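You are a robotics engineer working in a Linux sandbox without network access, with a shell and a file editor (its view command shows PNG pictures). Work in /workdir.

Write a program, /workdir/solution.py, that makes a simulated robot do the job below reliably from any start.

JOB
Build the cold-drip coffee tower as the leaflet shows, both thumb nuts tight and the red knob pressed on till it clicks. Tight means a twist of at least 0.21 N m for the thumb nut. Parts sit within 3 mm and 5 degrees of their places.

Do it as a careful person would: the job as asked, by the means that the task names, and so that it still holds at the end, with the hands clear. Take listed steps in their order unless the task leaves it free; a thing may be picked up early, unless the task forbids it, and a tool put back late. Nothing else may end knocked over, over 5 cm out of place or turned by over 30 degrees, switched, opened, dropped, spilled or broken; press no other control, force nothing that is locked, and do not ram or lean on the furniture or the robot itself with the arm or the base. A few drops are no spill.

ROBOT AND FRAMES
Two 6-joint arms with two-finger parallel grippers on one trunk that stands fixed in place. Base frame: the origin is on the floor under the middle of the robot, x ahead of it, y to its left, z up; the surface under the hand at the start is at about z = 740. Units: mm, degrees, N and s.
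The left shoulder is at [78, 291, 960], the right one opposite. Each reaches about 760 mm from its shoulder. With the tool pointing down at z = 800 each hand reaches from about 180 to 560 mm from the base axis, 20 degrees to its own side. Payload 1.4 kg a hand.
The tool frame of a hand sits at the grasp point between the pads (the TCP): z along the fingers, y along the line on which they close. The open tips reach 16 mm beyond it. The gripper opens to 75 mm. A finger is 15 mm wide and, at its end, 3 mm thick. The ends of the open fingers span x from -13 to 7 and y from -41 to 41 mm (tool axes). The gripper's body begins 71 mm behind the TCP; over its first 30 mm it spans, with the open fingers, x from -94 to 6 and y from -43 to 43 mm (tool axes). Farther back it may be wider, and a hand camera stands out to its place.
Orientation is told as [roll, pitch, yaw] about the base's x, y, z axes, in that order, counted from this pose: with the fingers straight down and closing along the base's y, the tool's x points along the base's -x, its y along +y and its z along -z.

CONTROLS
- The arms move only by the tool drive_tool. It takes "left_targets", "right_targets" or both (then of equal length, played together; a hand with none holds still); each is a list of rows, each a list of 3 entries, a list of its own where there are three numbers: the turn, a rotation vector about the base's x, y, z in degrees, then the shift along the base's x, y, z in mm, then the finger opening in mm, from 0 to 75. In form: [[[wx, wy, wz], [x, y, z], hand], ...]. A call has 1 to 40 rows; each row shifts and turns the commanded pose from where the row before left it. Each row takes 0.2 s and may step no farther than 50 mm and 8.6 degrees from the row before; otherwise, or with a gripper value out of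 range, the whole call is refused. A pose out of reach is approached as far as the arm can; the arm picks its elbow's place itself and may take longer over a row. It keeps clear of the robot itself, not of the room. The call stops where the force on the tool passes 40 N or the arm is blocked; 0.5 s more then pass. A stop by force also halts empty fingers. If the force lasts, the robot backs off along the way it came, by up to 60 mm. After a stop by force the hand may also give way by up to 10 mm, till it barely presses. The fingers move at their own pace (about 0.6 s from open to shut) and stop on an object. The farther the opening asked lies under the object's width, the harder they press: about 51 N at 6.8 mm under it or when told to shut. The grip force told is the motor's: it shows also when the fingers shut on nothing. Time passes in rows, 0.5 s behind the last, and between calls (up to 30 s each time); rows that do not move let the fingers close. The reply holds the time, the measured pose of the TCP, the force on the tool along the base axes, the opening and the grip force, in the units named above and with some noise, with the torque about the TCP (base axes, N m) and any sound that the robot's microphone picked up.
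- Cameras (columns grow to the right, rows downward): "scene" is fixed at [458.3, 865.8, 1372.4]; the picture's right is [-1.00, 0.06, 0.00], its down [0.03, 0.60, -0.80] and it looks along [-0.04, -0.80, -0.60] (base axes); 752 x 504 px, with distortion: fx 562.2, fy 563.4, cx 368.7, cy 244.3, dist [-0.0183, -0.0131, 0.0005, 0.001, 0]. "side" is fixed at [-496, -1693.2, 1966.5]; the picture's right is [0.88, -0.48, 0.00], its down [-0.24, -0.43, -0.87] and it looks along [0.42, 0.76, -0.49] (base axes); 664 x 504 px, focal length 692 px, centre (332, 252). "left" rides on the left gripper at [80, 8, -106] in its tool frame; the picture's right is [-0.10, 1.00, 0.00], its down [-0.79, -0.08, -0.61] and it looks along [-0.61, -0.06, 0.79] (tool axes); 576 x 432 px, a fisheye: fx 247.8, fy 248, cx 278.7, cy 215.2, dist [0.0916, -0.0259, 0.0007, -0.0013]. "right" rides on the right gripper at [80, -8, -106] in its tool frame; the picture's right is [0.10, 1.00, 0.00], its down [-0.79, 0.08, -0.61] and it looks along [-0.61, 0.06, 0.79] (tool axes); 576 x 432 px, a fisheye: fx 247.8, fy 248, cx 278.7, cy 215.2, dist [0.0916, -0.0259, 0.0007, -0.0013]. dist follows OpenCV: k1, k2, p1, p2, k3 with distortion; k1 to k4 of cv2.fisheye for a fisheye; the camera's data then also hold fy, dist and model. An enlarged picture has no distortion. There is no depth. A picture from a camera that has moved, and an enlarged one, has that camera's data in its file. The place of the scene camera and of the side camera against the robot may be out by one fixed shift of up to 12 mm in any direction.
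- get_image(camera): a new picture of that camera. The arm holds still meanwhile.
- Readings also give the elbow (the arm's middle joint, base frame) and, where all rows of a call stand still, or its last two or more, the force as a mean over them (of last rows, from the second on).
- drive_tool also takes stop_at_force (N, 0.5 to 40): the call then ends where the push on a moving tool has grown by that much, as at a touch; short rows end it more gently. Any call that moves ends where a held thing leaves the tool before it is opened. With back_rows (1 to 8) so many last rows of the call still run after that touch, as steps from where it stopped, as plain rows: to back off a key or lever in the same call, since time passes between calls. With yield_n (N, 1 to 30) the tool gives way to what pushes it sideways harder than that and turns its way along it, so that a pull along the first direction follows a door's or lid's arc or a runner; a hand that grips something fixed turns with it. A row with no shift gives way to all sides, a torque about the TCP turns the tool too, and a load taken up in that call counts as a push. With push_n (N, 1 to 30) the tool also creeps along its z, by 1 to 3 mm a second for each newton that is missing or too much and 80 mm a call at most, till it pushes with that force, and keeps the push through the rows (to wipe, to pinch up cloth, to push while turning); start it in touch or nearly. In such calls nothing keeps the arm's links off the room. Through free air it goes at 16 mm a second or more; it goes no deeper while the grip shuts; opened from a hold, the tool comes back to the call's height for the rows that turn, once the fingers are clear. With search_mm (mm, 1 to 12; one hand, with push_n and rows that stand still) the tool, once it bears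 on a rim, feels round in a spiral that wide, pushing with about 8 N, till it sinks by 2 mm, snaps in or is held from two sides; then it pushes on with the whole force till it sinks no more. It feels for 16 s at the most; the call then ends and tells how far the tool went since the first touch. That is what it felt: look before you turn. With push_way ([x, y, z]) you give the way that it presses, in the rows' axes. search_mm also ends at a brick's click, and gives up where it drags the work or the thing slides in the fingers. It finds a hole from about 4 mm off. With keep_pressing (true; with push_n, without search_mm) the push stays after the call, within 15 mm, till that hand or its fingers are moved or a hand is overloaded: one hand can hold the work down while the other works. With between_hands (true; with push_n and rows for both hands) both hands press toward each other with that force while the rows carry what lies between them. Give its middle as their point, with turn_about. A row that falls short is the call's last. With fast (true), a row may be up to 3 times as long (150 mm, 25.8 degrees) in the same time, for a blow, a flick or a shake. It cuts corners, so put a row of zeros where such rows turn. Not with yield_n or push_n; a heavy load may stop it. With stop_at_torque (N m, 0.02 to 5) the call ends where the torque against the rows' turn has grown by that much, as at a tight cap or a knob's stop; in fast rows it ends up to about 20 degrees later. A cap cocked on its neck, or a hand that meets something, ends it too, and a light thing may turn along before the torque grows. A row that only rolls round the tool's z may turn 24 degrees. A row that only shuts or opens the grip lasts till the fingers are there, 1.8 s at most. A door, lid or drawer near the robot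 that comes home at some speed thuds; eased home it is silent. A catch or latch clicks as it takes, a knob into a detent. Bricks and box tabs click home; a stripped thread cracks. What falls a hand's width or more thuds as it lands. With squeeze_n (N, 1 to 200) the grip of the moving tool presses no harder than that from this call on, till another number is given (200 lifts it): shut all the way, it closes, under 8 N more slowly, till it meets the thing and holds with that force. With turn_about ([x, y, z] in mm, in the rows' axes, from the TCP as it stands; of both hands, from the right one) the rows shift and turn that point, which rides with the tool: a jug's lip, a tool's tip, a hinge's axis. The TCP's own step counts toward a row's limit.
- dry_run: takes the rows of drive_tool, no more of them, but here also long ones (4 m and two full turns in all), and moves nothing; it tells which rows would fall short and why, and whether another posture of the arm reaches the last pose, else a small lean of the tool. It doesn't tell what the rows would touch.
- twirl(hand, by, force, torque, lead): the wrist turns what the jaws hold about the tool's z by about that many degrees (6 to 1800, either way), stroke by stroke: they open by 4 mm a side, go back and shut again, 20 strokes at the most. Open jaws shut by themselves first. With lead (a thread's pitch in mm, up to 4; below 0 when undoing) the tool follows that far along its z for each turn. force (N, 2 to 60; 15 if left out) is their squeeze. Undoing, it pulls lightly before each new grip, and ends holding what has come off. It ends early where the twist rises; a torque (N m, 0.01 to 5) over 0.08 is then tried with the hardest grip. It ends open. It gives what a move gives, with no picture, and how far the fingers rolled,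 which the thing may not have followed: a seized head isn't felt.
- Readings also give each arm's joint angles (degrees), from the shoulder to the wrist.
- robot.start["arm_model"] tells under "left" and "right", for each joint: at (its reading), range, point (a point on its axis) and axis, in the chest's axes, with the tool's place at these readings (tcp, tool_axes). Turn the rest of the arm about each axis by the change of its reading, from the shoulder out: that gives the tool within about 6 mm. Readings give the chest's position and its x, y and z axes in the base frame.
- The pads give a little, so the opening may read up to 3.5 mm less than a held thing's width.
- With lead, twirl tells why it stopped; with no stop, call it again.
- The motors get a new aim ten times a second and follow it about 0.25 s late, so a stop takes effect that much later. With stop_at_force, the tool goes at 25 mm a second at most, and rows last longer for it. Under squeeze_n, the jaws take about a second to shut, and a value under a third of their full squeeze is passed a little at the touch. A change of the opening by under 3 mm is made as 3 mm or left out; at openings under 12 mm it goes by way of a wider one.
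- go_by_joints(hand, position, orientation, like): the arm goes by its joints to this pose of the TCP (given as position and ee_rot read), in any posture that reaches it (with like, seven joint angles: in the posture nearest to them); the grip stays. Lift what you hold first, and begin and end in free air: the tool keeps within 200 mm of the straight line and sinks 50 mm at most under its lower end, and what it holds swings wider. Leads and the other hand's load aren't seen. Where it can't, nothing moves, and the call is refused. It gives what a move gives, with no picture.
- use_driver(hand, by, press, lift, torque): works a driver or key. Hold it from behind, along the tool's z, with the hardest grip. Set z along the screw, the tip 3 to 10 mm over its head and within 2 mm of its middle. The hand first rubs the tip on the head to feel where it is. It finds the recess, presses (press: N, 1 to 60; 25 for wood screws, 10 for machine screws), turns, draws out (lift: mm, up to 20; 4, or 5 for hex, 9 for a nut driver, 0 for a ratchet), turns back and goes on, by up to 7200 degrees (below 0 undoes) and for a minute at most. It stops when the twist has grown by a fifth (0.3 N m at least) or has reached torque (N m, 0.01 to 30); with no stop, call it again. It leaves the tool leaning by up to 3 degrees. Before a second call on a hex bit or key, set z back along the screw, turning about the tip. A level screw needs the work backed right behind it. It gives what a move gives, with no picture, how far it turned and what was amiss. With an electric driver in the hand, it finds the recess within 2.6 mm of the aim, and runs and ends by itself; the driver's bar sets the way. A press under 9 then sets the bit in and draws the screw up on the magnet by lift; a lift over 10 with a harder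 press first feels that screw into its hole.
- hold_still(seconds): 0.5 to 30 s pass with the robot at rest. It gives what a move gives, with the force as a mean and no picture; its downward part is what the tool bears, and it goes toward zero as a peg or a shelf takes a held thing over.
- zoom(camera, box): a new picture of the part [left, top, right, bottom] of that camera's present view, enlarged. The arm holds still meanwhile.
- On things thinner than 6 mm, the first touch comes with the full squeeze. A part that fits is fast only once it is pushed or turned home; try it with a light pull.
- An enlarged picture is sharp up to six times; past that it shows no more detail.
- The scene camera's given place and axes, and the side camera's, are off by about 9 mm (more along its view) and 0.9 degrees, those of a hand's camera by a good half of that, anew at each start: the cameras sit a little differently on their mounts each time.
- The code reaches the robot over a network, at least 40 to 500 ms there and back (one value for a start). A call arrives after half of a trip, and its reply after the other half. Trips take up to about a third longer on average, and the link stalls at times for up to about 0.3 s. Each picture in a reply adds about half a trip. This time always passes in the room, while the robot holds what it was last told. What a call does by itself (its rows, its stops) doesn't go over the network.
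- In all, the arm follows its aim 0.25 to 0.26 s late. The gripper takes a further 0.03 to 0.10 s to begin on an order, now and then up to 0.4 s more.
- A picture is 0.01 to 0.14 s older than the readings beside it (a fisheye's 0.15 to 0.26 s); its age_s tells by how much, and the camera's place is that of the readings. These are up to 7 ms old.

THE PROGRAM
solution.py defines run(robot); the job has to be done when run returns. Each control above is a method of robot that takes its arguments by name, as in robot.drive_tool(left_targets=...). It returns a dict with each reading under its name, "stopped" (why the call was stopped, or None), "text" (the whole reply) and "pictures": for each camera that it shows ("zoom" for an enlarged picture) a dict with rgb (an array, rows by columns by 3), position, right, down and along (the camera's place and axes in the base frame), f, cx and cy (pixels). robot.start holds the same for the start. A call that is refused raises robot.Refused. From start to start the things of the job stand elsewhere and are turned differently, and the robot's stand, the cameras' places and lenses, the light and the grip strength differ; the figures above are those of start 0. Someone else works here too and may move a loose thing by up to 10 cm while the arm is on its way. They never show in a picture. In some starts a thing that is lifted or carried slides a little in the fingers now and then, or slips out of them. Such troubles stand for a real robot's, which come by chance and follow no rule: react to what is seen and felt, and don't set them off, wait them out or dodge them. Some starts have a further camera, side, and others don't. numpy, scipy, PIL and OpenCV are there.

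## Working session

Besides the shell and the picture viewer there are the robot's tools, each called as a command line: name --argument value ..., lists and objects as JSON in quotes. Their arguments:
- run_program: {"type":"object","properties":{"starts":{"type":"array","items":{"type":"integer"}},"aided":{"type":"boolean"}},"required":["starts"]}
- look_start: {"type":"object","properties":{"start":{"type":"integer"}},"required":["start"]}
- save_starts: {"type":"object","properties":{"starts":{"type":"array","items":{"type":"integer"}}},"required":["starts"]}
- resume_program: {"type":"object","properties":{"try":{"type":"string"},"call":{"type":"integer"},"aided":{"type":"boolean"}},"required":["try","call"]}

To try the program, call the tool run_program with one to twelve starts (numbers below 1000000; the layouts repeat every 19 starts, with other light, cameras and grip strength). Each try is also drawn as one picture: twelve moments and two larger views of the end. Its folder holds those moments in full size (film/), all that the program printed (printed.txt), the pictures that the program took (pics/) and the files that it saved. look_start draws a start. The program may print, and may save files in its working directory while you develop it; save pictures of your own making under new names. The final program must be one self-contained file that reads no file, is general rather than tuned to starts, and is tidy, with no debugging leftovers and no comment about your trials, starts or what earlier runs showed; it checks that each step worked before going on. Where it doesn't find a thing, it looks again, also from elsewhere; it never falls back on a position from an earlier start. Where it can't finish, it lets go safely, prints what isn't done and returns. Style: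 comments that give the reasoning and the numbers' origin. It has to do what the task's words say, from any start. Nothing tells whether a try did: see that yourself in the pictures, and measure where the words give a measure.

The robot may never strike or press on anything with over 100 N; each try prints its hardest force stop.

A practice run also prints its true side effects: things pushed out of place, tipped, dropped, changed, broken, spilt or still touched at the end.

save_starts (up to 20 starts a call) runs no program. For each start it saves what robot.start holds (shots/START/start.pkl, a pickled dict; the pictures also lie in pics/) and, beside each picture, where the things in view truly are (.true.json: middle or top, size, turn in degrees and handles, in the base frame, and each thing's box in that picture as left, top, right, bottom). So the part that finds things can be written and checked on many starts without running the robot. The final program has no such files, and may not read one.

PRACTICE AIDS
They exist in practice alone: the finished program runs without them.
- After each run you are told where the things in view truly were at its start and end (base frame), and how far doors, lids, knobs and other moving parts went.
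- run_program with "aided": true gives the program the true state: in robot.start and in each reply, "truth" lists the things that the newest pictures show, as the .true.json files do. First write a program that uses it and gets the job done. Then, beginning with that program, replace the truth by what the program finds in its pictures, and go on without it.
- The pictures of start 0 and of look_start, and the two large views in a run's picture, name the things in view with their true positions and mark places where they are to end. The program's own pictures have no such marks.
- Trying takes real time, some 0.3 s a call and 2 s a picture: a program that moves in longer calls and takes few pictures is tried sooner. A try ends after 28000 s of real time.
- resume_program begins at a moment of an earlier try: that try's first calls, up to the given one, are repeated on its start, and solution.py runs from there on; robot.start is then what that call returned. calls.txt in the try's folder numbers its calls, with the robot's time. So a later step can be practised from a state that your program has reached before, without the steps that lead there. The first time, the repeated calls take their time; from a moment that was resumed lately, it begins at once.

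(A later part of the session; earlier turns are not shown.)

```bash
cd /workdir; cat dev/src/80_tower.py
```

```text
# ---------------------------------------------------------------------------
# Putting parts on the tower. The fits leave half a millimetre and the chamfers
# catch one more, so each entry is steered by both hands' cameras.
# ---------------------------------------------------------------------------

def measure_tower(cell, view, but=None):
    """Fit the tower as one piece. A poor fit may be the camera's fault, or the tower may have been shoved."""
    if view is None:
        return False
    base = cell.bodies["base"]
    parts = [body for body in cell.tower() if body.kind not in ("base", "mesh") and body is not but]
    shifts = ((base, 0), (view.camera.parent, 4), (base, 4), (base, 15))
    return cell.remeasure(view, base, [functools.partial(who.doubt, mm, mm / 2) for who, mm in shifts], 0.5, parts)


class Fitting:
    """The held part on its way down through its gates."""

    DRIVEN = False      # whether the part needs more than its weight to go home
    SINK = 7            # mm to go through a gate at first; a rod's tip tapers over 3 of them

    def __init__(self, arm, heading):
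        self.arm, self.cell, self.body, self.heading = arm, arm.cell, arm.held, heading
        self.step, self.base = STEPS[self.body.name], arm.cell.bodies["base"]
        self.support = self.cell.bodies[self.step.gates[0][0]]
        self.waiting = self.tool(self.step.gates[0][1] + 20)

    def withdraw(self):
        """Lift the hand straight up, to where it waited over the first gate."""
        arm = self.arm
        arm.trust()
        arm.go(raised(arm.pose(), max(self.waiting[2, 3] - arm.pose()[2, 3], 0)), step=10, stop_at_force=GUARD)

    def axis(self, height):
        """The point, at this height over the table, on the axis of what the part is to go on or in."""
        foot = STEPS[self.support.name].foot if self.support is not self.base else 0
        return carry(self.support.pose(), (self.step.x, 0, height - foot))

    def place(self, height):
        """The part's pose with its foot at this height on the axis."""
        return pose(self.axis(height), self.base.pose()[:3, :3])

    def tool(self, height):
        return self.arm.placing(self.place(height), self.heading)

    def foot(self):
        return self.body.pose()[:3, 3]

    def height(self):
        return (self.foot() - self.axis(0))[2]

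    def frame(self, gate, wide=True):
        """Points round the gate and the part over it. A wide frame takes in both rods, as one alone is ambiguous."""
        radius, top = max(self.body.shape.radius + 8, 35), min(self.body.shape.height + 10, 70)
        rods = carry(self.base.pose(), rectangle(-ROD - 10, ROD + 10, -5, 5, min(gate, ROD_TOP) - 25))
        return np.vstack([ring(radius, z) + self.axis(gate) for z in (-25, 5, top)] + [rods] * wide)

    def inspect(self, gate, doubt=0.7):
        """Measure the part against the tower with both cameras."""
        self.base.doubt(0.6, 0.4)
        seen = False
        for arm in (self.cell.other(self.arm), self.arm):
            view = self.cell.closeup(arm, np.vstack([self.frame(gate, arm is not self.arm), self.body.bounds(5)]))
            if measure_tower(self.cell, view):
                if self.support is not self.base:
                    self.cell.measure(view, self.support, most=4)
                seen |= measure_held(view, self.body, 0 if seen else doubt)
        log('inspect', self.foot() - self.axis(gate), 'lean', round(lean_of(self.body.pose()), 1), 'yaw', wrapped(yaw_of(self.body.pose()) - yaw_of(self.base.pose()), 180).round(1))
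        if not seen:
            raise Trouble(f"the {self.body.kind} is not as it should be in the fingers")

    def centre(self, target):
        """Bring the foot to this point. Each small move ends a little off by chance, so it may take a few."""
        for _ in range(5):
            miss = target - self.foot()
            if np.linalg.norm(miss * (1, 1, 0.3)) < 0.5:
                return
            self.arm.nudge(miss * 0.8, self.foot())
            log('centre', self.foot() - target)

    def square(self, gate):
        """Bring the part upright just over the gate, as the cameras see it. A degree moves a shelf's holes by 1 mm."""
        limit = 0.5 if self.body.shape.slab else 1.3
        for count in range(3):
            distance, angle = gap(self.arm.pose(), self.tool(gate + 4))
            if distance < 4 and angle < limit + 0.3 * count:
                break
            self.arm.settle(self.tool(gate + 4), within=min(limit, 1), tries=2)
            self.inspect(gate)

    def enter(self, gate):
        """Take the foot through a gate. A part that lands on the rim is lifted again, never forced.

        The fits may err the same way each time, so further tries spiral outward, to 1.5 mm.
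        """
        sink = min(self.SINK, gate - self.step.foot + 1)
        for count in range(10):
            aside = rot((0, 0, 137 * count)) @ (0.5 * np.sqrt(count), 0, 0)
            self.square(gate)
            self.centre(self.axis(gate + 2) + aside)
            self.arm.nudge(self.axis(gate - sink) + aside - self.foot(), self.foot(), stop_at_force=GUARD)
            log('down', self.foot() - self.axis(gate), self.arm.force)
            self.inspect(gate)
            depth = gate - self.height()
            if depth > max(2.2, sink - 3) and np.linalg.norm(self.foot() - self.axis(gate - depth)) < 4:
                return
            self.arm.nudge((0, 0, sink + 3.5), self.foot())
            self.inspect(gate)
        raise Trouble(f"the {self.body.kind} does not go in")

    def lower(self, height):
        """Go on down what guides the part, to this height.

        A jam bends the soft wrist and tips the tower well before the force shows it. So the
        hand goes down in stages, and back again if it lags in one.
        """
        arm = self.arm
        for _ in range(3):
            arm.trust()
            path = arm.line(self.tool(height), 5)
            for first in range(0, len(path), 3):
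                start = arm.aim
                stopped = self.cell.drive({arm: path[first:first + 3]}, stop_at_force=GUARD)["stopped"]
                log('lowering', self.foot() - self.axis(0), (arm.read - arm.aim)[:3, 3], arm.force)
                if (stopped or (arm.read - arm.aim)[2, 3] > 7) and self.height() > height + 2.5:
                    self.cell.drive({arm: between(arm.aim, start, 5, 6)})
                    raise Trouble(f"the {self.body.kind} sticks on its way down")
            if self.height() < height + 2.5:
                return

    def busy(self):
        """Poses that the working hand will pass through."""
        return [self.tool(height) for height in np.linspace(self.step.foot, self.step.gates[0][1] + 40, 4)]

    def post(self, gate, busy):
        """Send the other hand to watch the gate, or else out of the way."""
        other = self.cell.other(self.arm)
        if not watch(other, self.frame(gate, False), busy, self.arm.camera.pose()[:3, 3]):
            log('no observer')
            park(other)

    def pass_gates(self):
        for count, (name, gate) in enumerate(self.step.gates):
            if count:
                self.lower(gate + 6)
            self.support = self.cell.bodies[name]
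            self.post(gate, self.busy())
            self.inspect(gate, 2 if count else 4)
            if not count and self.has_slid():
                raise Trouble(f"the {self.body.kind} has slid in the fingers")
            self.enter(gate)

    def has_slid(self):
        """Whether the hand is too far off its planned pose to be sure of its room. Round the valve rod there is plenty."""
        distance, angle = gap(self.tool(0), self.arm.grip.tool(self.place(0), self.heading))
        return self.body.kind != "valve" and (distance > 6 or angle > 8)

    def seat(self):
        """Lower the part till it rests."""
        self.lower(self.step.foot + 2)
        for _ in range(3):
            reply = self.arm.nudge((0, 0, self.step.foot - 2 - self.height()), self.foot(), stop_at_force=6)
            log('seated', self.foot() - self.axis(self.step.foot), reply[self.arm.side + '_contact_force'])
            if self.height() < self.step.foot + 0.7:
                break

    def rest(self):
        """The part's place on its support."""
        return inverse(self.support.pose()) @ pose(self.axis(self.step.foot), self.support.pose()[:3, :3])

    def let_go(self):
        rise = max(self.step.gates[0][1] + 12 - self.step.foot, lift_of(self.body, self.arm.grip))
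        self.base.doubt(0.5, 0.3)
        release(self.arm, self.support, self.rest(), np.full(6, 0.3), rise)

    def find(self):
        """Measure the loose part at its place, with an open mind. It counts as lost if it is not about there."""
        cell, body = self.cell, self.body
        body.put(self.support, self.rest(), [1.5, 1.5, 3, 3, 3, 1])
        self.base.doubt(0.6, 0.4)
        for moved in (False, True):
            if moved:
                watch(cell.other(self.arm), body.bounds(5))
            seen = False
            for arm in (cell.other(self.arm), self.arm):
                view = cell.closeup(arm, np.vstack([self.frame(self.step.foot, arm is not self.arm), body.bounds(5)]))
                seen |= measure_tower(cell, view, but=body) and cell.measure(view, body, least=0.5) > 0
            log('check', seen, twist_between(self.rest(), body.relative()), np.sqrt(np.diag(cell.belief.cov)[body.slot]))
            if seen and self.height() > self.step.foot - 3:     # a lower fit has taken the support for the part
                return True
        body.lose()
        return False

    def in_place(self):
        """The task's 3 mm and 5 degrees. What it sits in centres the part, so only height and lean can be wrong."""
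        return self.height() < self.step.foot + 3 and lean_of(self.body.pose()) < 5

    def regrip(self):
        """Take hold of the part again where it sits on the tower."""
        arm, body = self.arm, self.body
        T, lift = arm.grip.tool(self.place(self.height()), self.heading), lift_of(body, arm.grip)
        arm.jaws(gaping(arm.grip))
        arm.trust()
        arm.go(raised(T, lift), step=10, stop_at_force=GUARD)
        grasp(arm, body, arm.grip, inverse(body.pose()) @ T, (0, 0, -lift))

    def complete(self):
        """Finish the step, with the part held over its first gate or already on the tower."""
        if self.arm.held:
            self.pass_gates()
        elif self.DRIVEN or not self.in_place():
            self.regrip()
        else:
            return
        self.seat()
        self.let_go()
        if not (self.find() and self.in_place()):
            raise Trouble(f"the {self.body.kind} does not sit in its place")


class Screwing(Fitting):
    """A thumb nut. The strokes are the program's own, as only it knows where the tool's axis truly is."""

    DRIVEN = True
    SINK = 4.5
    LEAD = 1.25 / 360   # mm per degree of the M8 thread
    START = 219.5       # the nut drops to this height before its thread takes
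    FREE = 1950         # degrees that it surely turns freely, of the 2150 from there to the shelf
    TIGHT = 0.26        # N m; the task's 0.21 and 0.05 for the error of the readings. From 0.3 on the tower may spin.

    def __init__(self, arm, heading):
        super().__init__(arm, heading)
        room = Room(arm, [self.body], alone=True)

        def possible(heading):
            T = self.hand(heading, self.START)
            return arm.leeway(arm.solve(T)) > 1.2 and abs(arm.solve(T)[5]) < 110 and room.clearance(T, 38) > 2

        # A stroke runs clockwise seen from above, over 150 degrees at the most.
        first = last = heading
        for _ in range(30):
            first += 5 * (first - last < 150 and possible(first + 5))
            last -= 5 * (first - last < 150 and possible(last - 5))
        self.first, self.span = first, max(first - last, 30)
        self.turned, self.drag, self.twists = 0, [0.03], [0, 0]
        log('stroke', first, last)

    def hand(self, heading, height):
        return self.arm.grip.tool(pose(self.axis(height)), heading)

    def sweep(self, start, end, press=0.0, rest=3):
        """Turn the hand about the rod between two points of the stroke. Returns whether nothing stopped it."""
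        arm, turns = self.arm, np.linspace(start, end, int(abs(end - start) / 7.5) + 2)
        path = [arm.chain.tool(arm.solve(self.hand(self.first - turn, self.height() - press))) for turn in turns]
        reply = self.cell.drive({arm: between(arm.aim, path[0], 5, 6) + path[1:]}, rest)
        log('sweep', start, end, arm.force, arm.twist, arm.width)
        return not reply["stopped"]

    def go_back(self, end, turned):
        """Open at this point of the stroke, having turned so far; return to its beginning and measure the nut."""
        arm, cell = self.arm, self.cell
        height = max(min(self.height(), self.START) - turned * self.LEAD, self.step.foot)
        self.turned += turned
        arm.held = None
        arm.jaws(38)
        self.body.put(self.base, pose((self.step.x, 0, height)), [0.2, 0.2, 0.5, 0.3, 0.3, 0.1])
        arm.trust()
        self.sweep(end, 0)
        self.base.doubt(0.6, 0.4)
        for each in (cell.other(arm), arm):
            view = cell.closeup(each, self.frame(ROD_TOP, each is not arm))
            if measure_tower(cell, view):
                cell.measure(view, self.body, least=0.5)
        log('nut at', self.body.relative()[:3, 3], self.turned, yaw_of(self.base.pose()))
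        arm.settle(self.hand(self.first, self.height()), tries=2)

    def tight(self):
        """One reading of the twist scatters by 0.03 N m, so the two highest count."""
        return np.mean(sorted(self.twists)[-2:]) >= self.TIGHT

    def stroke(self, squeeze, step, patience):
        """Grip and turn by steps, till the twist has been up for so many of them. Returns whether it was."""
        arm, end, twists = self.arm, 0, [0]
        arm.jaws(0, squeeze_n=squeeze)
        if not arm.holds():
            arm.jaws(38)
            self.body.lose()
            raise Trouble("the nut is not on its rod")
        # A twist that falls again means that the pads slip or the tower spins.
        while end < self.span and sum(twist > 0.1 for twist in twists) < patience and twists[-1] > max(twists) - 0.1:
            # For a second after a turn, the wrist's own friction still shows in the twist.
            last, end = end, min(end + step, self.span)
            if not self.sweep(last, end, *((2.5, 8) if squeeze == HARDEST else (1, 3))):
                break
            twists.append(arm.twist - np.median(self.drag))
            if twists[-1] < 0.1:
                self.drag.append(arm.twist)
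            elif squeeze == HARDEST:
                self.twists.append(twists[-1])
                if self.tight():
                    break
        self.go_back(end, end)
        return max(twists) > 0.1

    def seat(self):
        """Run the nut down and tighten it. On the shelf, its twist grows by 0.017 N m per degree."""
        self.arm.nudge((0, 0, min(self.START - 1 - self.height(), 0)), self.foot(), stop_at_force=6)
        self.post(ROD_TOP, [self.hand(self.first - turn, self.START) for turn in np.linspace(0, self.span, 6)])
        self.go_back(self.first - self.heading, 0)
        while self.turned < 1.6 * self.FREE:
            # Pads that slip on a seated nut soon walk off it, so the steps are short where it may be home.
            near = self.turned + self.span > self.FREE or self.height() - self.span * self.LEAD < self.step.foot + 1
            if self.stroke(SQUEEZE, 20 if near else self.span, 1) and near:
                break
        for _ in range(5):
            self.stroke(HARDEST, 4, 6)
            log('twist', np.round(sorted(self.twists)[-3:], 2), self.body.relative()[2, 3])
            if self.tight() and self.height() < self.step.foot + 2:
                return
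        raise Trouble("the nut does not come tight")

    def let_go(self):
        self.arm.trust()
        self.arm.go(raised(self.arm.pose(), 30), step=10, rest=0)


class Pressing(Fitting):
    """The knob. It slides onto the valve rod freely but for the last 2 mm."""

    DRIVEN = True
    MOST = 33   # N; push fits need 30 at the most, and a call stops at 40

    def seat(self):
        arm, cell = self.arm, self.cell
        self.lower(self.step.foot + 3)
        eased, since = raised(arm.aim, -2.5), len(cell.sounds)

        def clicked():
            return any(word in sound for sound in cell.sounds[since:] for word in ("snap", "click"))

        for _ in range(30):
            if clicked() or arm.force[2] > self.MOST:
                break
            # The soft arm turns part of a push aside, which could tip the tower, so it gives way to that.
            stopped = arm.nudge((*np.clip(0.4 * arm.force[:2], -1.5, 1.5), -2), self.foot(), rest=3)["stopped"]
            log('press', arm.force, self.height())
            if stopped:
                eased = arm.aim
                break
        cell.drive({arm: between(arm.aim, eased, 5, 6)})
        if not clicked():
            raise Trouble("the knob does not click")


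def way_onto(cell, name):
    """A step's place on the tower, and how high over it the part has to come in."""
    step = STEPS[name]
    return cell.bodies["base"].pose() @ pose((step.x, 0, step.foot)), step.gates[0][1] + 12 - step.foot


def mount_plan(cell, name):
    """The plan for this step, or None; and a function that plans it from any other start.

    Of two equal parts, the one that is easier to take gets the step's name.
    """
    (goal, rise), options = way_onto(cell, name), []
    for body in cell.things():
        if body.kind == cell.bodies[name].kind and body not in cell.tower():
            planner = Planner(cell, body)
            plan = planner.best(body.pose(), goal, rise)
            options.append((plan.score if plan else -gap(body.pose(), goal)[0], plan, planner))
    _, plan, planner = max(options, key=lambda option: option[0])
    cell.rename(planner.body, name)
    return plan, lambda start: planner.best(start, goal, rise)


def fetch(cell, name):
    """Get the step's part into a hand that can take it to its place. Returns that arm and its heading there."""
    for arm in cell.arms:
        if arm.held:
            heading = stance(Room(arm, [arm.held], alone=True), arm.grip, *way_onto(cell, name), arm.grip.width + 6)[1]
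            if heading is None:
                raise Trouble(f"the {arm.side} arm cannot take the {arm.held.kind} to its place")
            return arm, heading
    for _ in range(4):
        plan, finish = mount_plan(cell, name)
        if plan:
            log('plan', name, round(plan.score, 1), plan.arm.side, plan[2:])
            take(plan.arm, cell.bodies[name], plan.grip, plan.take)
            return plan.arm, plan.give
        if not relocate(cell, cell.bodies[name], finish=finish):
            make_room(cell, cell.bodies[name])
    raise Trouble(f"no arm can take the {cell.bodies[name].kind} to its place")


def mount(cell, name):
    """Put a part in its place. One that slips over the tower may well drop onto its place all the same."""
    arm, heading = fetch(cell, name)
    fitting = {"nut": Screwing, "knob": Pressing}.get(arm.held.kind, Fitting)(arm, heading)
    bring(arm, fitting.waiting, *fitting.busy())
    for tries_left in (2, 1, 0):
        try:
            return fitting.complete()
        except Trouble as trouble:
            log('TROUBLE fitting', trouble)
            fitting.withdraw()
            if not tries_left or (arm.held and fitting.has_slid()) or (fitting.body.lost and not fitting.find()):
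                raise


# ---------------------------------------------------------------------------
# The job
# ---------------------------------------------------------------------------

def free_hands(cell):
    """Stand any held part on the table, the right way up. The valve rod cannot stand, so it stays in the hand."""
    for arm in cell.arms:
        if arm.held and arm.grip not in usual_grips(arm.held):
            hand_over(arm)
    for arm in cell.arms:
        if arm.held and arm.held.kind != "valve":
            put_aside(arm)


def tidy(cell, name):
    """Before a step: find what is lost, right what has fallen, and have the bare base at its site."""
    free_hands(cell)
    for body in cell.bodies.values():
        if body.lost:
            seek(cell, body)
        for _ in range(4):
            if body.fallen() and (body.kind != "valve" or name == "valve"):
                pick_up(cell, body)
                free_hands(cell)
    if len(cell.tower()) == 1 and not at_site(cell):
        move_base(cell)


def carry_out(cell, name):
    """Do one step; after a mishap, sort things out and begin it again."""
    for tries_left in reversed(range(10)):
        checkpoint(cell, name)  # dev
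        try:
            tidy(cell, name)
            return mount(cell, name)
        except Trouble as trouble:
            log('TROUBLE', name, trouble)
            if not tries_left or cell.bodies[name] in cell.tower():
                raise


def clear_away(arm):
    """Take the hand out of the way. A part that it still holds is put aside, or at least lowered till it touches."""
    with contextlib.suppress(Trouble):
        if arm.held:
            put_aside(arm)
    with contextlib.suppress(Trouble):
        if arm.held:
            drop = arm.held.middle()[2] - TABLE
            arm.trust()
            arm.go(raised(arm.pose(), -drop), step=5, stop_at_force=6)
            release(arm, None, arm.held.pose(), ON_TABLE, drop)
        park(arm)


def run(robot):
    cell, steps = Cell(robot), list(STEPS)
    try:
        survey(cell)
        while steps:
            carry_out(cell, steps[0])
            log('DONE', steps[0])
            steps.pop(0)
    except Trouble as trouble:
        print(f"Stopped: {trouble}. Not done: {', '.join(steps)}.")
    for arm in cell.arms:
        clear_away(arm)
```

```bash
cd /workdir; cat dev/src/75_hands.py dev/src/72_looking.py
```

```text
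# ---------------------------------------------------------------------------
# Taking and setting down
# ---------------------------------------------------------------------------

SQUEEZE = 40    # N; ample for parts of 100 g at most
HARDEST = 200   # lifts the limit on the squeeze
GUARD = 14      # N; a careful move ends at this push, which is just over the joints' friction


def grasp(arm, body, grip, hold, way):
    """Close in on a part and grip it. hold is the tool's pose in the part's axes, and way leads there from the hand."""
    def off(distance):
        return shifted(body.pose() @ hold, -distance * unit(way))

    def give_up(reason):
        arm.jaws(gaping(grip))
        arm.trust()
        arm.go(start)
        if not isinstance(body.parent, Arm):
            body.lose()
        raise Trouble(reason)

    start, planned = arm.pose(), body.pose()
    arm.jaws(gaping(grip))
    if not confirm(arm, body):
        give_up(f"the {body.kind} is not where it was")
    if gap(planned, body.pose())[0] > 20:
        raise Trouble(f"the {body.kind} has been moved")
    arm.settle(off(np.linalg.norm(way)), within=3)
    arm.trust()
    if arm.go(off(8), stop_at_force=GUARD)["stopped"] or not confirm(arm, body, 1):
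        give_up(f"the fingers did not get round the {body.kind}")
    arm.settle(off(8))
    for _ in range(3):
        miss = off(0)[:3, 3] - arm.pose()[:3, 3]
        log('take miss', miss)
        if np.linalg.norm(miss) < 1.2:
            break
        arm.nudge(miss)
    slip = twist_between(arm.pose(), off(0))
    arm.grip = grip
    arm.jaws(0, squeeze_n=SQUEEZE)
    log('closed', arm.width, slip)
    if not arm.holds():
        give_up(f"the fingers did not close well on the {body.kind}")
    # The jaws centre the part and square it, so only the error in the plane of the pads remains.
    arm.held = body
    body.put(arm, nudged(np.eye(4), slip * (1, 0, 1, 0, 1, 0)) @ inverse(hold), [0.25, 0.25, 0.25, 0.4, 0.4, 0.4])
    body.doubt_grip(1, 1.5)


def take(arm, body, grip, heading):
    """Grip a part from above and lift it clear."""
    T, lift = grip.tool(body.footing(), heading), lift_of(body, grip)
    hold = inverse(body.pose()) @ T
    bring(arm, grip.lifted(T, lift), T)
    grasp(arm, body, grip, hold, (T - grip.lifted(T, lift))[:3, 3])
    arm.trust()
    arm.go(grip.lifted(arm.pose(), lift), step=10)


def check_grip(arm):
    """Measure how the carried part now lies in the fingers."""
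    if not measure_held(arm.cell.closeup(arm, arm.held.bounds(15)), arm.held, 3):
        raise Trouble(f"the {arm.held.kind} is not as it should be in the fingers")


def release(arm, parent, rest, sigma, rise):
    """Open by a little, leave the part at this rest, and lift the hand off the way it came down."""
    body, arm.held = arm.held, None
    arm.jaws(min(OPEN, arm.grip.width + (4 if body.kind == "carafe" else 7)))      # the rods leave little room
    body.put(parent, rest, sigma)
    arm.trust()
    arm.go(arm.grip.lifted(arm.pose(), rise), step=10, rest=0)


def set_down(arm, goal, heading):
    """Stand the held part on the table."""
    body, lift = arm.held, lift_of(arm.held, arm.grip)

    def over(height):
        return arm.grip.lifted(arm.placing(goal, heading), height)

    bring(arm, over(lift), over(0))
    measure_held(arm.cell.closeup(arm, body.bounds(15)), body, 3)
    arm.settle(over(lift), within=3)
    arm.trust()
    if not arm.go(over(8), step=12, stop_at_force=GUARD)["stopped"]:
        arm.settle(over(8))
        arm.nudge((0, 0, -11), stop_at_force=6)
    log('set down at', body.pose()[:3, 3], lean_of(body.pose()))
    T = body.pose()
    release(arm, None, upright(*T[:2, 3], yaw_of(T)), ON_TABLE * 2, lift)
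    if not confirm(arm, body):
        body.lose()
        raise Trouble(f"the {body.kind} does not stand where it was put")


def put_aside(arm):
    """Stand the held part on a free spot, where it can be gripped afresh."""
    body, grip = arm.held, arm.grip
    room = Room(arm, [body], alone=True)
    for goal in free_spots(arm.cell, body, (420, arm.sign * 120), ()):
        heading = stance(room, grip, goal, lift_of(body, grip), gaping(grip))[1]
        if heading is not None:
            return set_down(arm, goal, heading)
    raise Trouble(f"there is no room to put the {body.kind} down")


def hand_over(giver):
    """Pass the held part to the other hand, which takes it by a usual grip."""
    cell, body, taker = giver.cell, giver.held, giver.cell.other(giver)
    T, grip, hold = meeting(giver)
    log('meeting', T[:3, 3], giver.solve(T), grip, taker.solve(T @ body.relative() @ hold))
    bring(giver, T)
    check_grip(giver)
    taker.jaws(gaping(grip))
    taking = body.pose() @ hold
    if not any(cell.travel(taker, taking @ pose((0, 0, -STANDOFF)), margin) for margin in (18, 8)):
        raise Trouble(f"the {taker.side} arm finds no way")
    grasp(taker, body, grip, hold, STANDOFF * taking[:3, 2])
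    giver.held = None
    giver.jaws(min(OPEN, giver.grip.width + 8))
    giver.trust()
    giver.go(giver.pose() @ pose((0, 0, -STANDOFF)), step=8)
    check_grip(taker)


def pick_up(cell, body):
    """Take a fallen part as it lies, so that the other hand can then take it the right way up."""
    options, footing = [], body.footing()
    for arm, grip in itertools.product(cell.arms, fallen_grips(body)):
        room = Room(arm, [body], alone=True)
        for heading in grip.headings(footing):
            score, _ = stance(room, grip, footing, lift_of(body, grip), gaping(grip), [heading])
            options += [(score, arm, grip, heading)] * bool(np.isfinite(score))
    for _, arm, grip, heading in sorted(options, key=lambda option: -option[0]):
        if second_holds(grip, inverse(grip.tool(footing, heading)) @ body.pose(), body):
            log('pick up', body.name, arm.side, grip, heading)
            return take(arm, body, grip, heading)
    make_room(cell, body)


def relocate(cell, body, avoid=(), finish=None):
    """Move a part to a free spot. Returns False if there is no way to."""
    plan, goal = fetch_plan(Planner(cell, body), avoid, finish)
    if plan is None:
        return False
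    log('relocate', body.name, body.pose()[:2, 3], goal[:2, 3], yaw_of(goal), plan.score, plan.arm.side, plan[2:])
    take(plan.arm, body, plan.grip, plan.take)
    set_down(plan.arm, goal, plan.give)
    return True


def make_room(cell, body):
    """For a part that no hand can get at: move a loose one from beside it, the nearest that can be moved."""
    points = body.balls()[:, :2]
    loose = [other for other in cell.things() if other.name in STEPS and other.kind != "valve"
             and other is not body and other not in cell.tower() and not other.fallen()]
    gaps = {other: other.distance(points).min() for other in loose}
    if not any(relocate(cell, other) for other in sorted(loose, key=gaps.get) if gaps[other] < 70):
        raise Trouble(f"the {body.kind} is out of reach")


# ---------------------------------------------------------------------------
# Bringing the base to its site
# ---------------------------------------------------------------------------

def at_site(cell):
    T = cell.bodies["base"].pose()
    return (np.abs(T[:2, 3] - cell.site[:2, 3]) < 12).all() and abs(wrapped(yaw_of(T) - yaw_of(cell.site), 180)) < 6


def move_base(cell):
    """Clear the base's way, take it by both rods and skim it over the top, so that it cannot fall."""
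    base = cell.bodies["base"]
    while (found := base_way(cell))[1]:
        way, parts = found
        if not any(relocate(cell, body, way) for body in sorted(parts, key=lambda body: -body.shape.height)):
            make_room(cell, parts[0])
    holds = rod_holds(cell, found[0])
    if holds is None:
        raise Trouble("the base is out of reach")

    def both(poses, **options):
        for arm in cell.arms:
            arm.trust()
        return cell.drive({arm: [arm.chain.tool(arm.solve(T)) for T in poses(arm)] for arm in cell.arms}, **options)

    def behind(T):
        """30 mm back from the rod, level."""
        return shifted(T, -30 * unit(T[:3, 2] * (1, 1, 0)))

    def confirm_base(doubt):
        if not any([confirm(arm, base, doubt) for arm in cell.arms]):
            base.lose()
            raise Trouble("the base is not where it was")

    planned = base.pose()
    for arm in cell.arms:
        arm.opening = 34
        bring(arm, behind(holds[arm][0]))
    confirm_base(3)
    if gap(planned, base.pose())[0] > 15:
        raise Trouble("the base has been moved")
    change = base.pose() @ inverse(planned)
    for _ in range(2):
        both(lambda arm: between(arm.pose(), change @ holds[arm][0], 10, 6))
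    for arm in cell.arms:
        cell.measure(cell.closeup(arm, carry(arm.pose(), ring(40, 0))), base)
    change = base.pose() @ inverse(planned)
    for arm in cell.arms:
        arm.settle(change @ holds[arm][0])
        arm.opening = 0
    cell.drive({arm: [arm.aim] for arm in cell.arms}, rest=6, squeeze_n=20)
    log('rods', [arm.width for arm in cell.arms])
    if all(3 < arm.width < 11 for arm in cell.arms):
        # The load pulls each hand down by 4 mm, so 8 mm up just takes the weight off the top.
        count = len(found[0])
        paths = {arm: [shifted(T, (change @ poses[0] - poses[0])[:3, 3] * (1 - i / (count - 1)))
                       for i, T in enumerate(poses)] for arm, poses in holds.items()}
        both(lambda arm: [raised(T, 8) for T in paths[arm][:1] + paths[arm]] + [raised(paths[arm][-1], z)
                                                                                 for z in (8, 5, 2, 0)])
        rods = [carry(arm.pose(), PADS)[:2] for arm in cell.arms]
        x, y = rods[0] - rods[1]
        log('moved', rods, [arm.width for arm in cell.arms])
        base.put(None, upright(*np.mean(rods, axis=0), np.degrees(np.arctan2(y, x))), ON_TABLE * (4, 4, 1, 1, 1, 3))
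    for arm in cell.arms:
        arm.opening = 34
    cell.drive({arm: [arm.aim] for arm in cell.arms})
    both(lambda arm: between(arm.pose(), behind(arm.pose()), 10, 6))
    confirm_base(1)
    if not at_site(cell):
        raise Trouble("the base is not at its site")
# ---------------------------------------------------------------------------
# Getting about, and looking
# ---------------------------------------------------------------------------

def park(arm):
    """Take the arm high up on its own side."""
    for margin in (18, 8):
        for x, y, z in ((290, 400, 1040), (260, 450, 1050), (380, 420, 1060), (300, 300, 1100)):
            place = np.array([x, arm.sign * y, z])
            T = pose(place, attitude(arm.bearing(place), 30))
            if gap(arm.pose(), T)[0] < 30 or (Room(arm).rate([T]) > 15 and arm.cell.travel(arm, T, margin)):
                return


def bring(arm, T, *later):
    """Take the arm to T, slowly if the way is narrow. The other arm makes way for that, and for the later poses."""
    other = arm.cell.other(arm)
    if min(ball_gap(arm.balls(each), other.balls()) for each in (T, *later)) < 15:
        park(other)
    if not arm.cell.travel(arm, T):
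        park(other)
        if not any(arm.cell.travel(arm, T, margin) for margin in (18, 10, 5)):
            raise Trouble(f"the {arm.side} arm finds no way")


def watch(arm, points, busy=(), first=None, distances=(210, 280, 360), dips=(12, 28, 45)):
    """Take the arm to where its camera has a clear view of the points. Returns whether it got there.

    The other hand will pass through the busy poses. A camera tells little along its line of sight,
    so if a first one looks from a given place, this one should look across that line.
    """
    cell, target = arm.cell, points.mean(axis=0)
    worker, room = cell.other(arm), Room(arm)
    room.balls = np.vstack([room.balls] + [worker.balls(T) for T in busy])
    poses = [arm.vantage(target, arm.bearing(target) + turn, dip, distance)
             for turn in range(-60, 61, 15) for dip in dips for distance in distances]
    here, options = arm.pose(), []
    for T in [here] * bool(busy) + poses:
        camera = T @ arm.camera.relative()
        eye, angles = camera[:3, 3], arm.solve(T)
        # The fingers fill the view from 30 degrees off the tool's z on.
        local = (target - eye) @ T[:3, :3]
        if arm.leeway(angles) > 6 and -0.5 < local[0] / local[2] < 0.1 and abs(local[1]) < 0.4 * local[2]:
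            across = 0 if first is None else np.sqrt(1.001 - (unit((target - first)[:2]) @ unit((target - eye)[:2])) ** 2)
            score = 5 * across - np.linalg.norm(target - eye) / 70 - abs(angles[4]) / 60 + 0.7 * (T is here)
            options.append((score + 10 * (1 - cell.hidden(points, eye, arm, fingers=False).mean()), T))
    options = (T for _, T in sorted(options, key=lambda option: -option[0]) if room.clearance(T) > 14)
    options = list(itertools.islice(options, 4))
    return any(T is here or cell.travel(arm, T, margin) for margin in (18, 9) for T in options)


def look(cell, points, **ranges):
    """An enlarged view of the points by the nearer hand, or else by the other; None if neither gets one."""
    for arm in sorted(cell.arms, key=lambda arm: -arm.sign * points[:, 1].mean()):
        park(cell.other(arm))
        if watch(arm, points, **ranges):
            return cell.closeup(arm, points)
    return None


def confirm(arm, body, doubt=3):
    """Measure afresh a thing that the hand is close to. Returns False if it is not about there."""
    doubts = [functools.partial(body.root().doubt, shift, shift / 2) for shift in (doubt, 10)]
    return arm.cell.remeasure(arm.cell.closeup(arm, body.bounds(15)), body, doubts, 0.55)


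def measure_held(view, body, doubt):
    """Measure a held part. Carrying lets it slide in the fingers by some millimetres and degrees at times."""
    doubts = [functools.partial(body.doubt_grip, shift, 1.5 * shift) for shift in (doubt, 5, 10)]
    return body.parent.cell.remeasure(view, body, doubts, 0.42)


def grounds(cell, body, view, centre, reach, pitch):
    """A grid of the points round the centre on which the body could rest in sight: on the top, or on a slab."""
    line = np.arange(-reach, reach + 1, pitch)
    grid = centre[:2] + np.stack(np.meshgrid(line, line), axis=-1).reshape(-1, 2)
    others = [other for other in cell.things() if other is not body and other.kind != "leaflet"]
    free = cell.on_top(grid, -5) & np.all([other.distance(grid) > 0 for other in others if not other.shape.slab], axis=0)
    layers = [(free, TABLE)] + [(free & (other.distance(grid) == 0), other.pose()[2, 3] + other.shape.slab[2])
                                for other in others if other.shape.slab]
    points = np.vstack([np.pad(grid[mask], ((0, 0), (0, 1)), constant_values=z) for mask, z in layers])
    camera, tops = view.camera.pose(), points + (0, 0, min(body.shape.height, 2 * body.shape.radius) - 1)
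    shown = view.lens.shows(carry(inverse(camera), points), 12)
    return points[shown & ~cell.hidden(tops, camera[:3, 3], view.camera.parent, body)]


def blank_known(cell, view):
    """Wipe from the view the edges within 4 mm of those of the known things, which could pass for a lost one."""
    for body in cell.things():
        T = inverse(view.camera.pose()) @ body.pose()
        points = carry(T, body.shape.edges(inverse(T)[:3, 3], 3)[0])
        for point in points[view.lens.shows(points)]:
            radius = int(4 * view.lens.focal[0] / np.linalg.norm(point))
            cv2.circle(view.field, view.lens.pixels(point).astype(int), radius, (0, 0), -1)


def sightings(cell, body, view, centre, reach, pitch, count=1):
    """For each way in which the body can rest, its few likeliest poses near the centre: as score and pose, best first.

    The score is the agreement of its edges with the picture's, times the likeness of its colour.
    """
    shape, (_, rings, colour, spread) = body.shape, SIGNS[body.kind]
    back, wood, places = inverse(view.camera.pose()), wood_tint(view), grounds(cell, body, view, centre, reach, pitch)
    if wood is None or len(places) == 0:
        return []
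    origins, tints = carry(back, places).astype(np.float32)[:, None], tint(view.image) - wood
    blur = 0.7 * pitch * view.lens.focal[0] / np.linalg.norm(carry(back, centre))
    marks = np.vstack([ring(*each, count=8) for each in rings])

    def drawn(T, points):
        return view.lens.pixels(origins + (carry(T, points) @ back[:3, :3].T).astype(np.float32))

    def rate(T):
        seen = back @ shifted(T, (*centre[:2], TABLE))
        points, ways = shape.edges(inverse(seen)[:3, 3], 3 + shape.extent / 10)
        scores = np.maximum(view.agreement(drawn(T, points), view.draw(seen, points, ways)[1], blur), 0).mean(axis=1)
        # Light falls differently on a fallen part, so its colour may stray farther than the signs allow.
        scores *= likeness(sample(tints, drawn(T, marks)).mean(axis=1), colour, 1.5 * np.array(spread))
        if body.kind == "valve":        # only its black tip tells which way round it lies
            foot, top = sample(tints, drawn(T, [(0, 0, 6), (0, 0, 92)]))[..., 0].T
            scores *= 1 + np.clip(top - foot, -0.3, 0.3)
        return scores

    found = []
    for lean in shape.leans:
        span = 180 if shape.slab or body.kind in ("long", "short") else 360
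        yaws = np.arange(0, span, min(100 * pitch / shape.extent, 15)) if lean % 180 or shape.slab else (0,)
        poses = [upright(0, 0, yaw, 0) @ shape.resting(lean) for yaw in yaws]
        scores = np.array([rate(T) for T in poses])
        for _ in range(count):
            turn, place = np.unravel_index(scores.argmax(), scores.shape)
            found.append((scores[turn, place], shifted(poses[turn], places[place])))
            scores[:, np.linalg.norm((places - places[place])[:, :2], axis=1) < 30] = 0
    return sorted(found, key=lambda each: -each[0])


def suppose(body, T, shift):
    """Put the body at a sighting. One that has fallen may lie against something."""
    body.put(None, T, np.zeros(6))
    body.doubt(shift, *((2 * shift, 1, 2) if body.fallen() else (shift, 0.3, 0.3)))


def examine(cell, body, T):
    """Look at a sighting from close by and from two sides, and put the body there if it fits both views."""
    suppose(body, T, 3)
    centre, points, views, poses, eye = body.middle(), body.bounds(25), [], [], None
    for _ in range(2):
        view = look(cell, points, first=eye, distances=(230, 280, 340), dips=(32, 45))
        if view:
            eye = view.camera.pose()[:3, 3]
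            poses += [T for score, T in sightings(cell, body, view, centre, 30, 1.5) if score > 0.15]
            views.append(view)
    checkpoint(cell, 'examine', (body, views, centre))  # dev

    def rating(T):
        """Of two poses that both fit, the one that explains more edges is the true one."""
        suppose(body, T, 2.5)
        fits = [cell.compare(view, body) for view in views]
        log('examine', body.name, T[:3, 3], round(lean_of(T)), [fit and (round(fit.quality, 2), fit.count, round(fit.share, 1), round(fit.surprise, 1)) for fit in fits])
        if all(fit and fit.share > 0.4 and fit.surprise < 4 for fit in fits):
            return sum(fit.count * (fit.quality - 0.6) for fit in fits)
        return 0

    reads = {arm: arm.read for arm in cell.arms}
    best, T = max(((rating(T), T) for T in poses), key=lambda each: each[0], default=(0, T))
    suppose(body, T, 2.5)
    seen = best > 0 and all(cell.measure(view, body, least=0.55) for view in views)
    cell.recall(reads)
    if not seen:
        body.lose()
    return seen


def seek(cell, body):
    """Look for a lost thing round its last known place, from two sides, and then all over the top.

    Clear sightings are examined at once, and faint ones when nothing better has turned up.
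    """
    last, pending, tried = body.pose()[:2, 3], [], []
    spots = [np.array([x, y]) for x in (290, 480, 650) for y in (-490, -300, -100, 100, 300, 490)]
    spots = sorted((spot for spot in spots if cell.on_top(spot, -90)), key=lambda spot: np.linalg.norm(spot - last))
    for count, spot in enumerate([last, last, *spots]):
        centre = np.r_[spot, TABLE + body.shape.height / 2]
        view = look(cell, ring(140, 0) + centre, distances=(330, 400), dips=(45, 55) if count % 2 else (60, 70))
        checkpoint(cell, 'seek', (body, view, centre))  # dev
        if view:
            blank_known(cell, view)
            pending = sorted(pending + sightings(cell, body, view, centre, 130, 3, 2), key=lambda each: -each[0])
        least = 0.12 if count in (1, len(spots) + 1) else 0.22
        for score, T in pending[:4 * (count + 1)]:
            middle = carry(T, (0, 0, body.shape.height / 2))
            if score > least and all(np.linalg.norm((middle - place)[:2]) > 22 for place in tried):
                log('sighting', body.name, T[:3, 3], round(lean_of(T)), round(score, 2))
                tried.append(middle)
                if examine(cell, body, T):
                    log('found', body.name, body.middle(), round(lean_of(body.pose())))
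                    return
    raise Trouble(f"the {body.kind} is not to be found")
```

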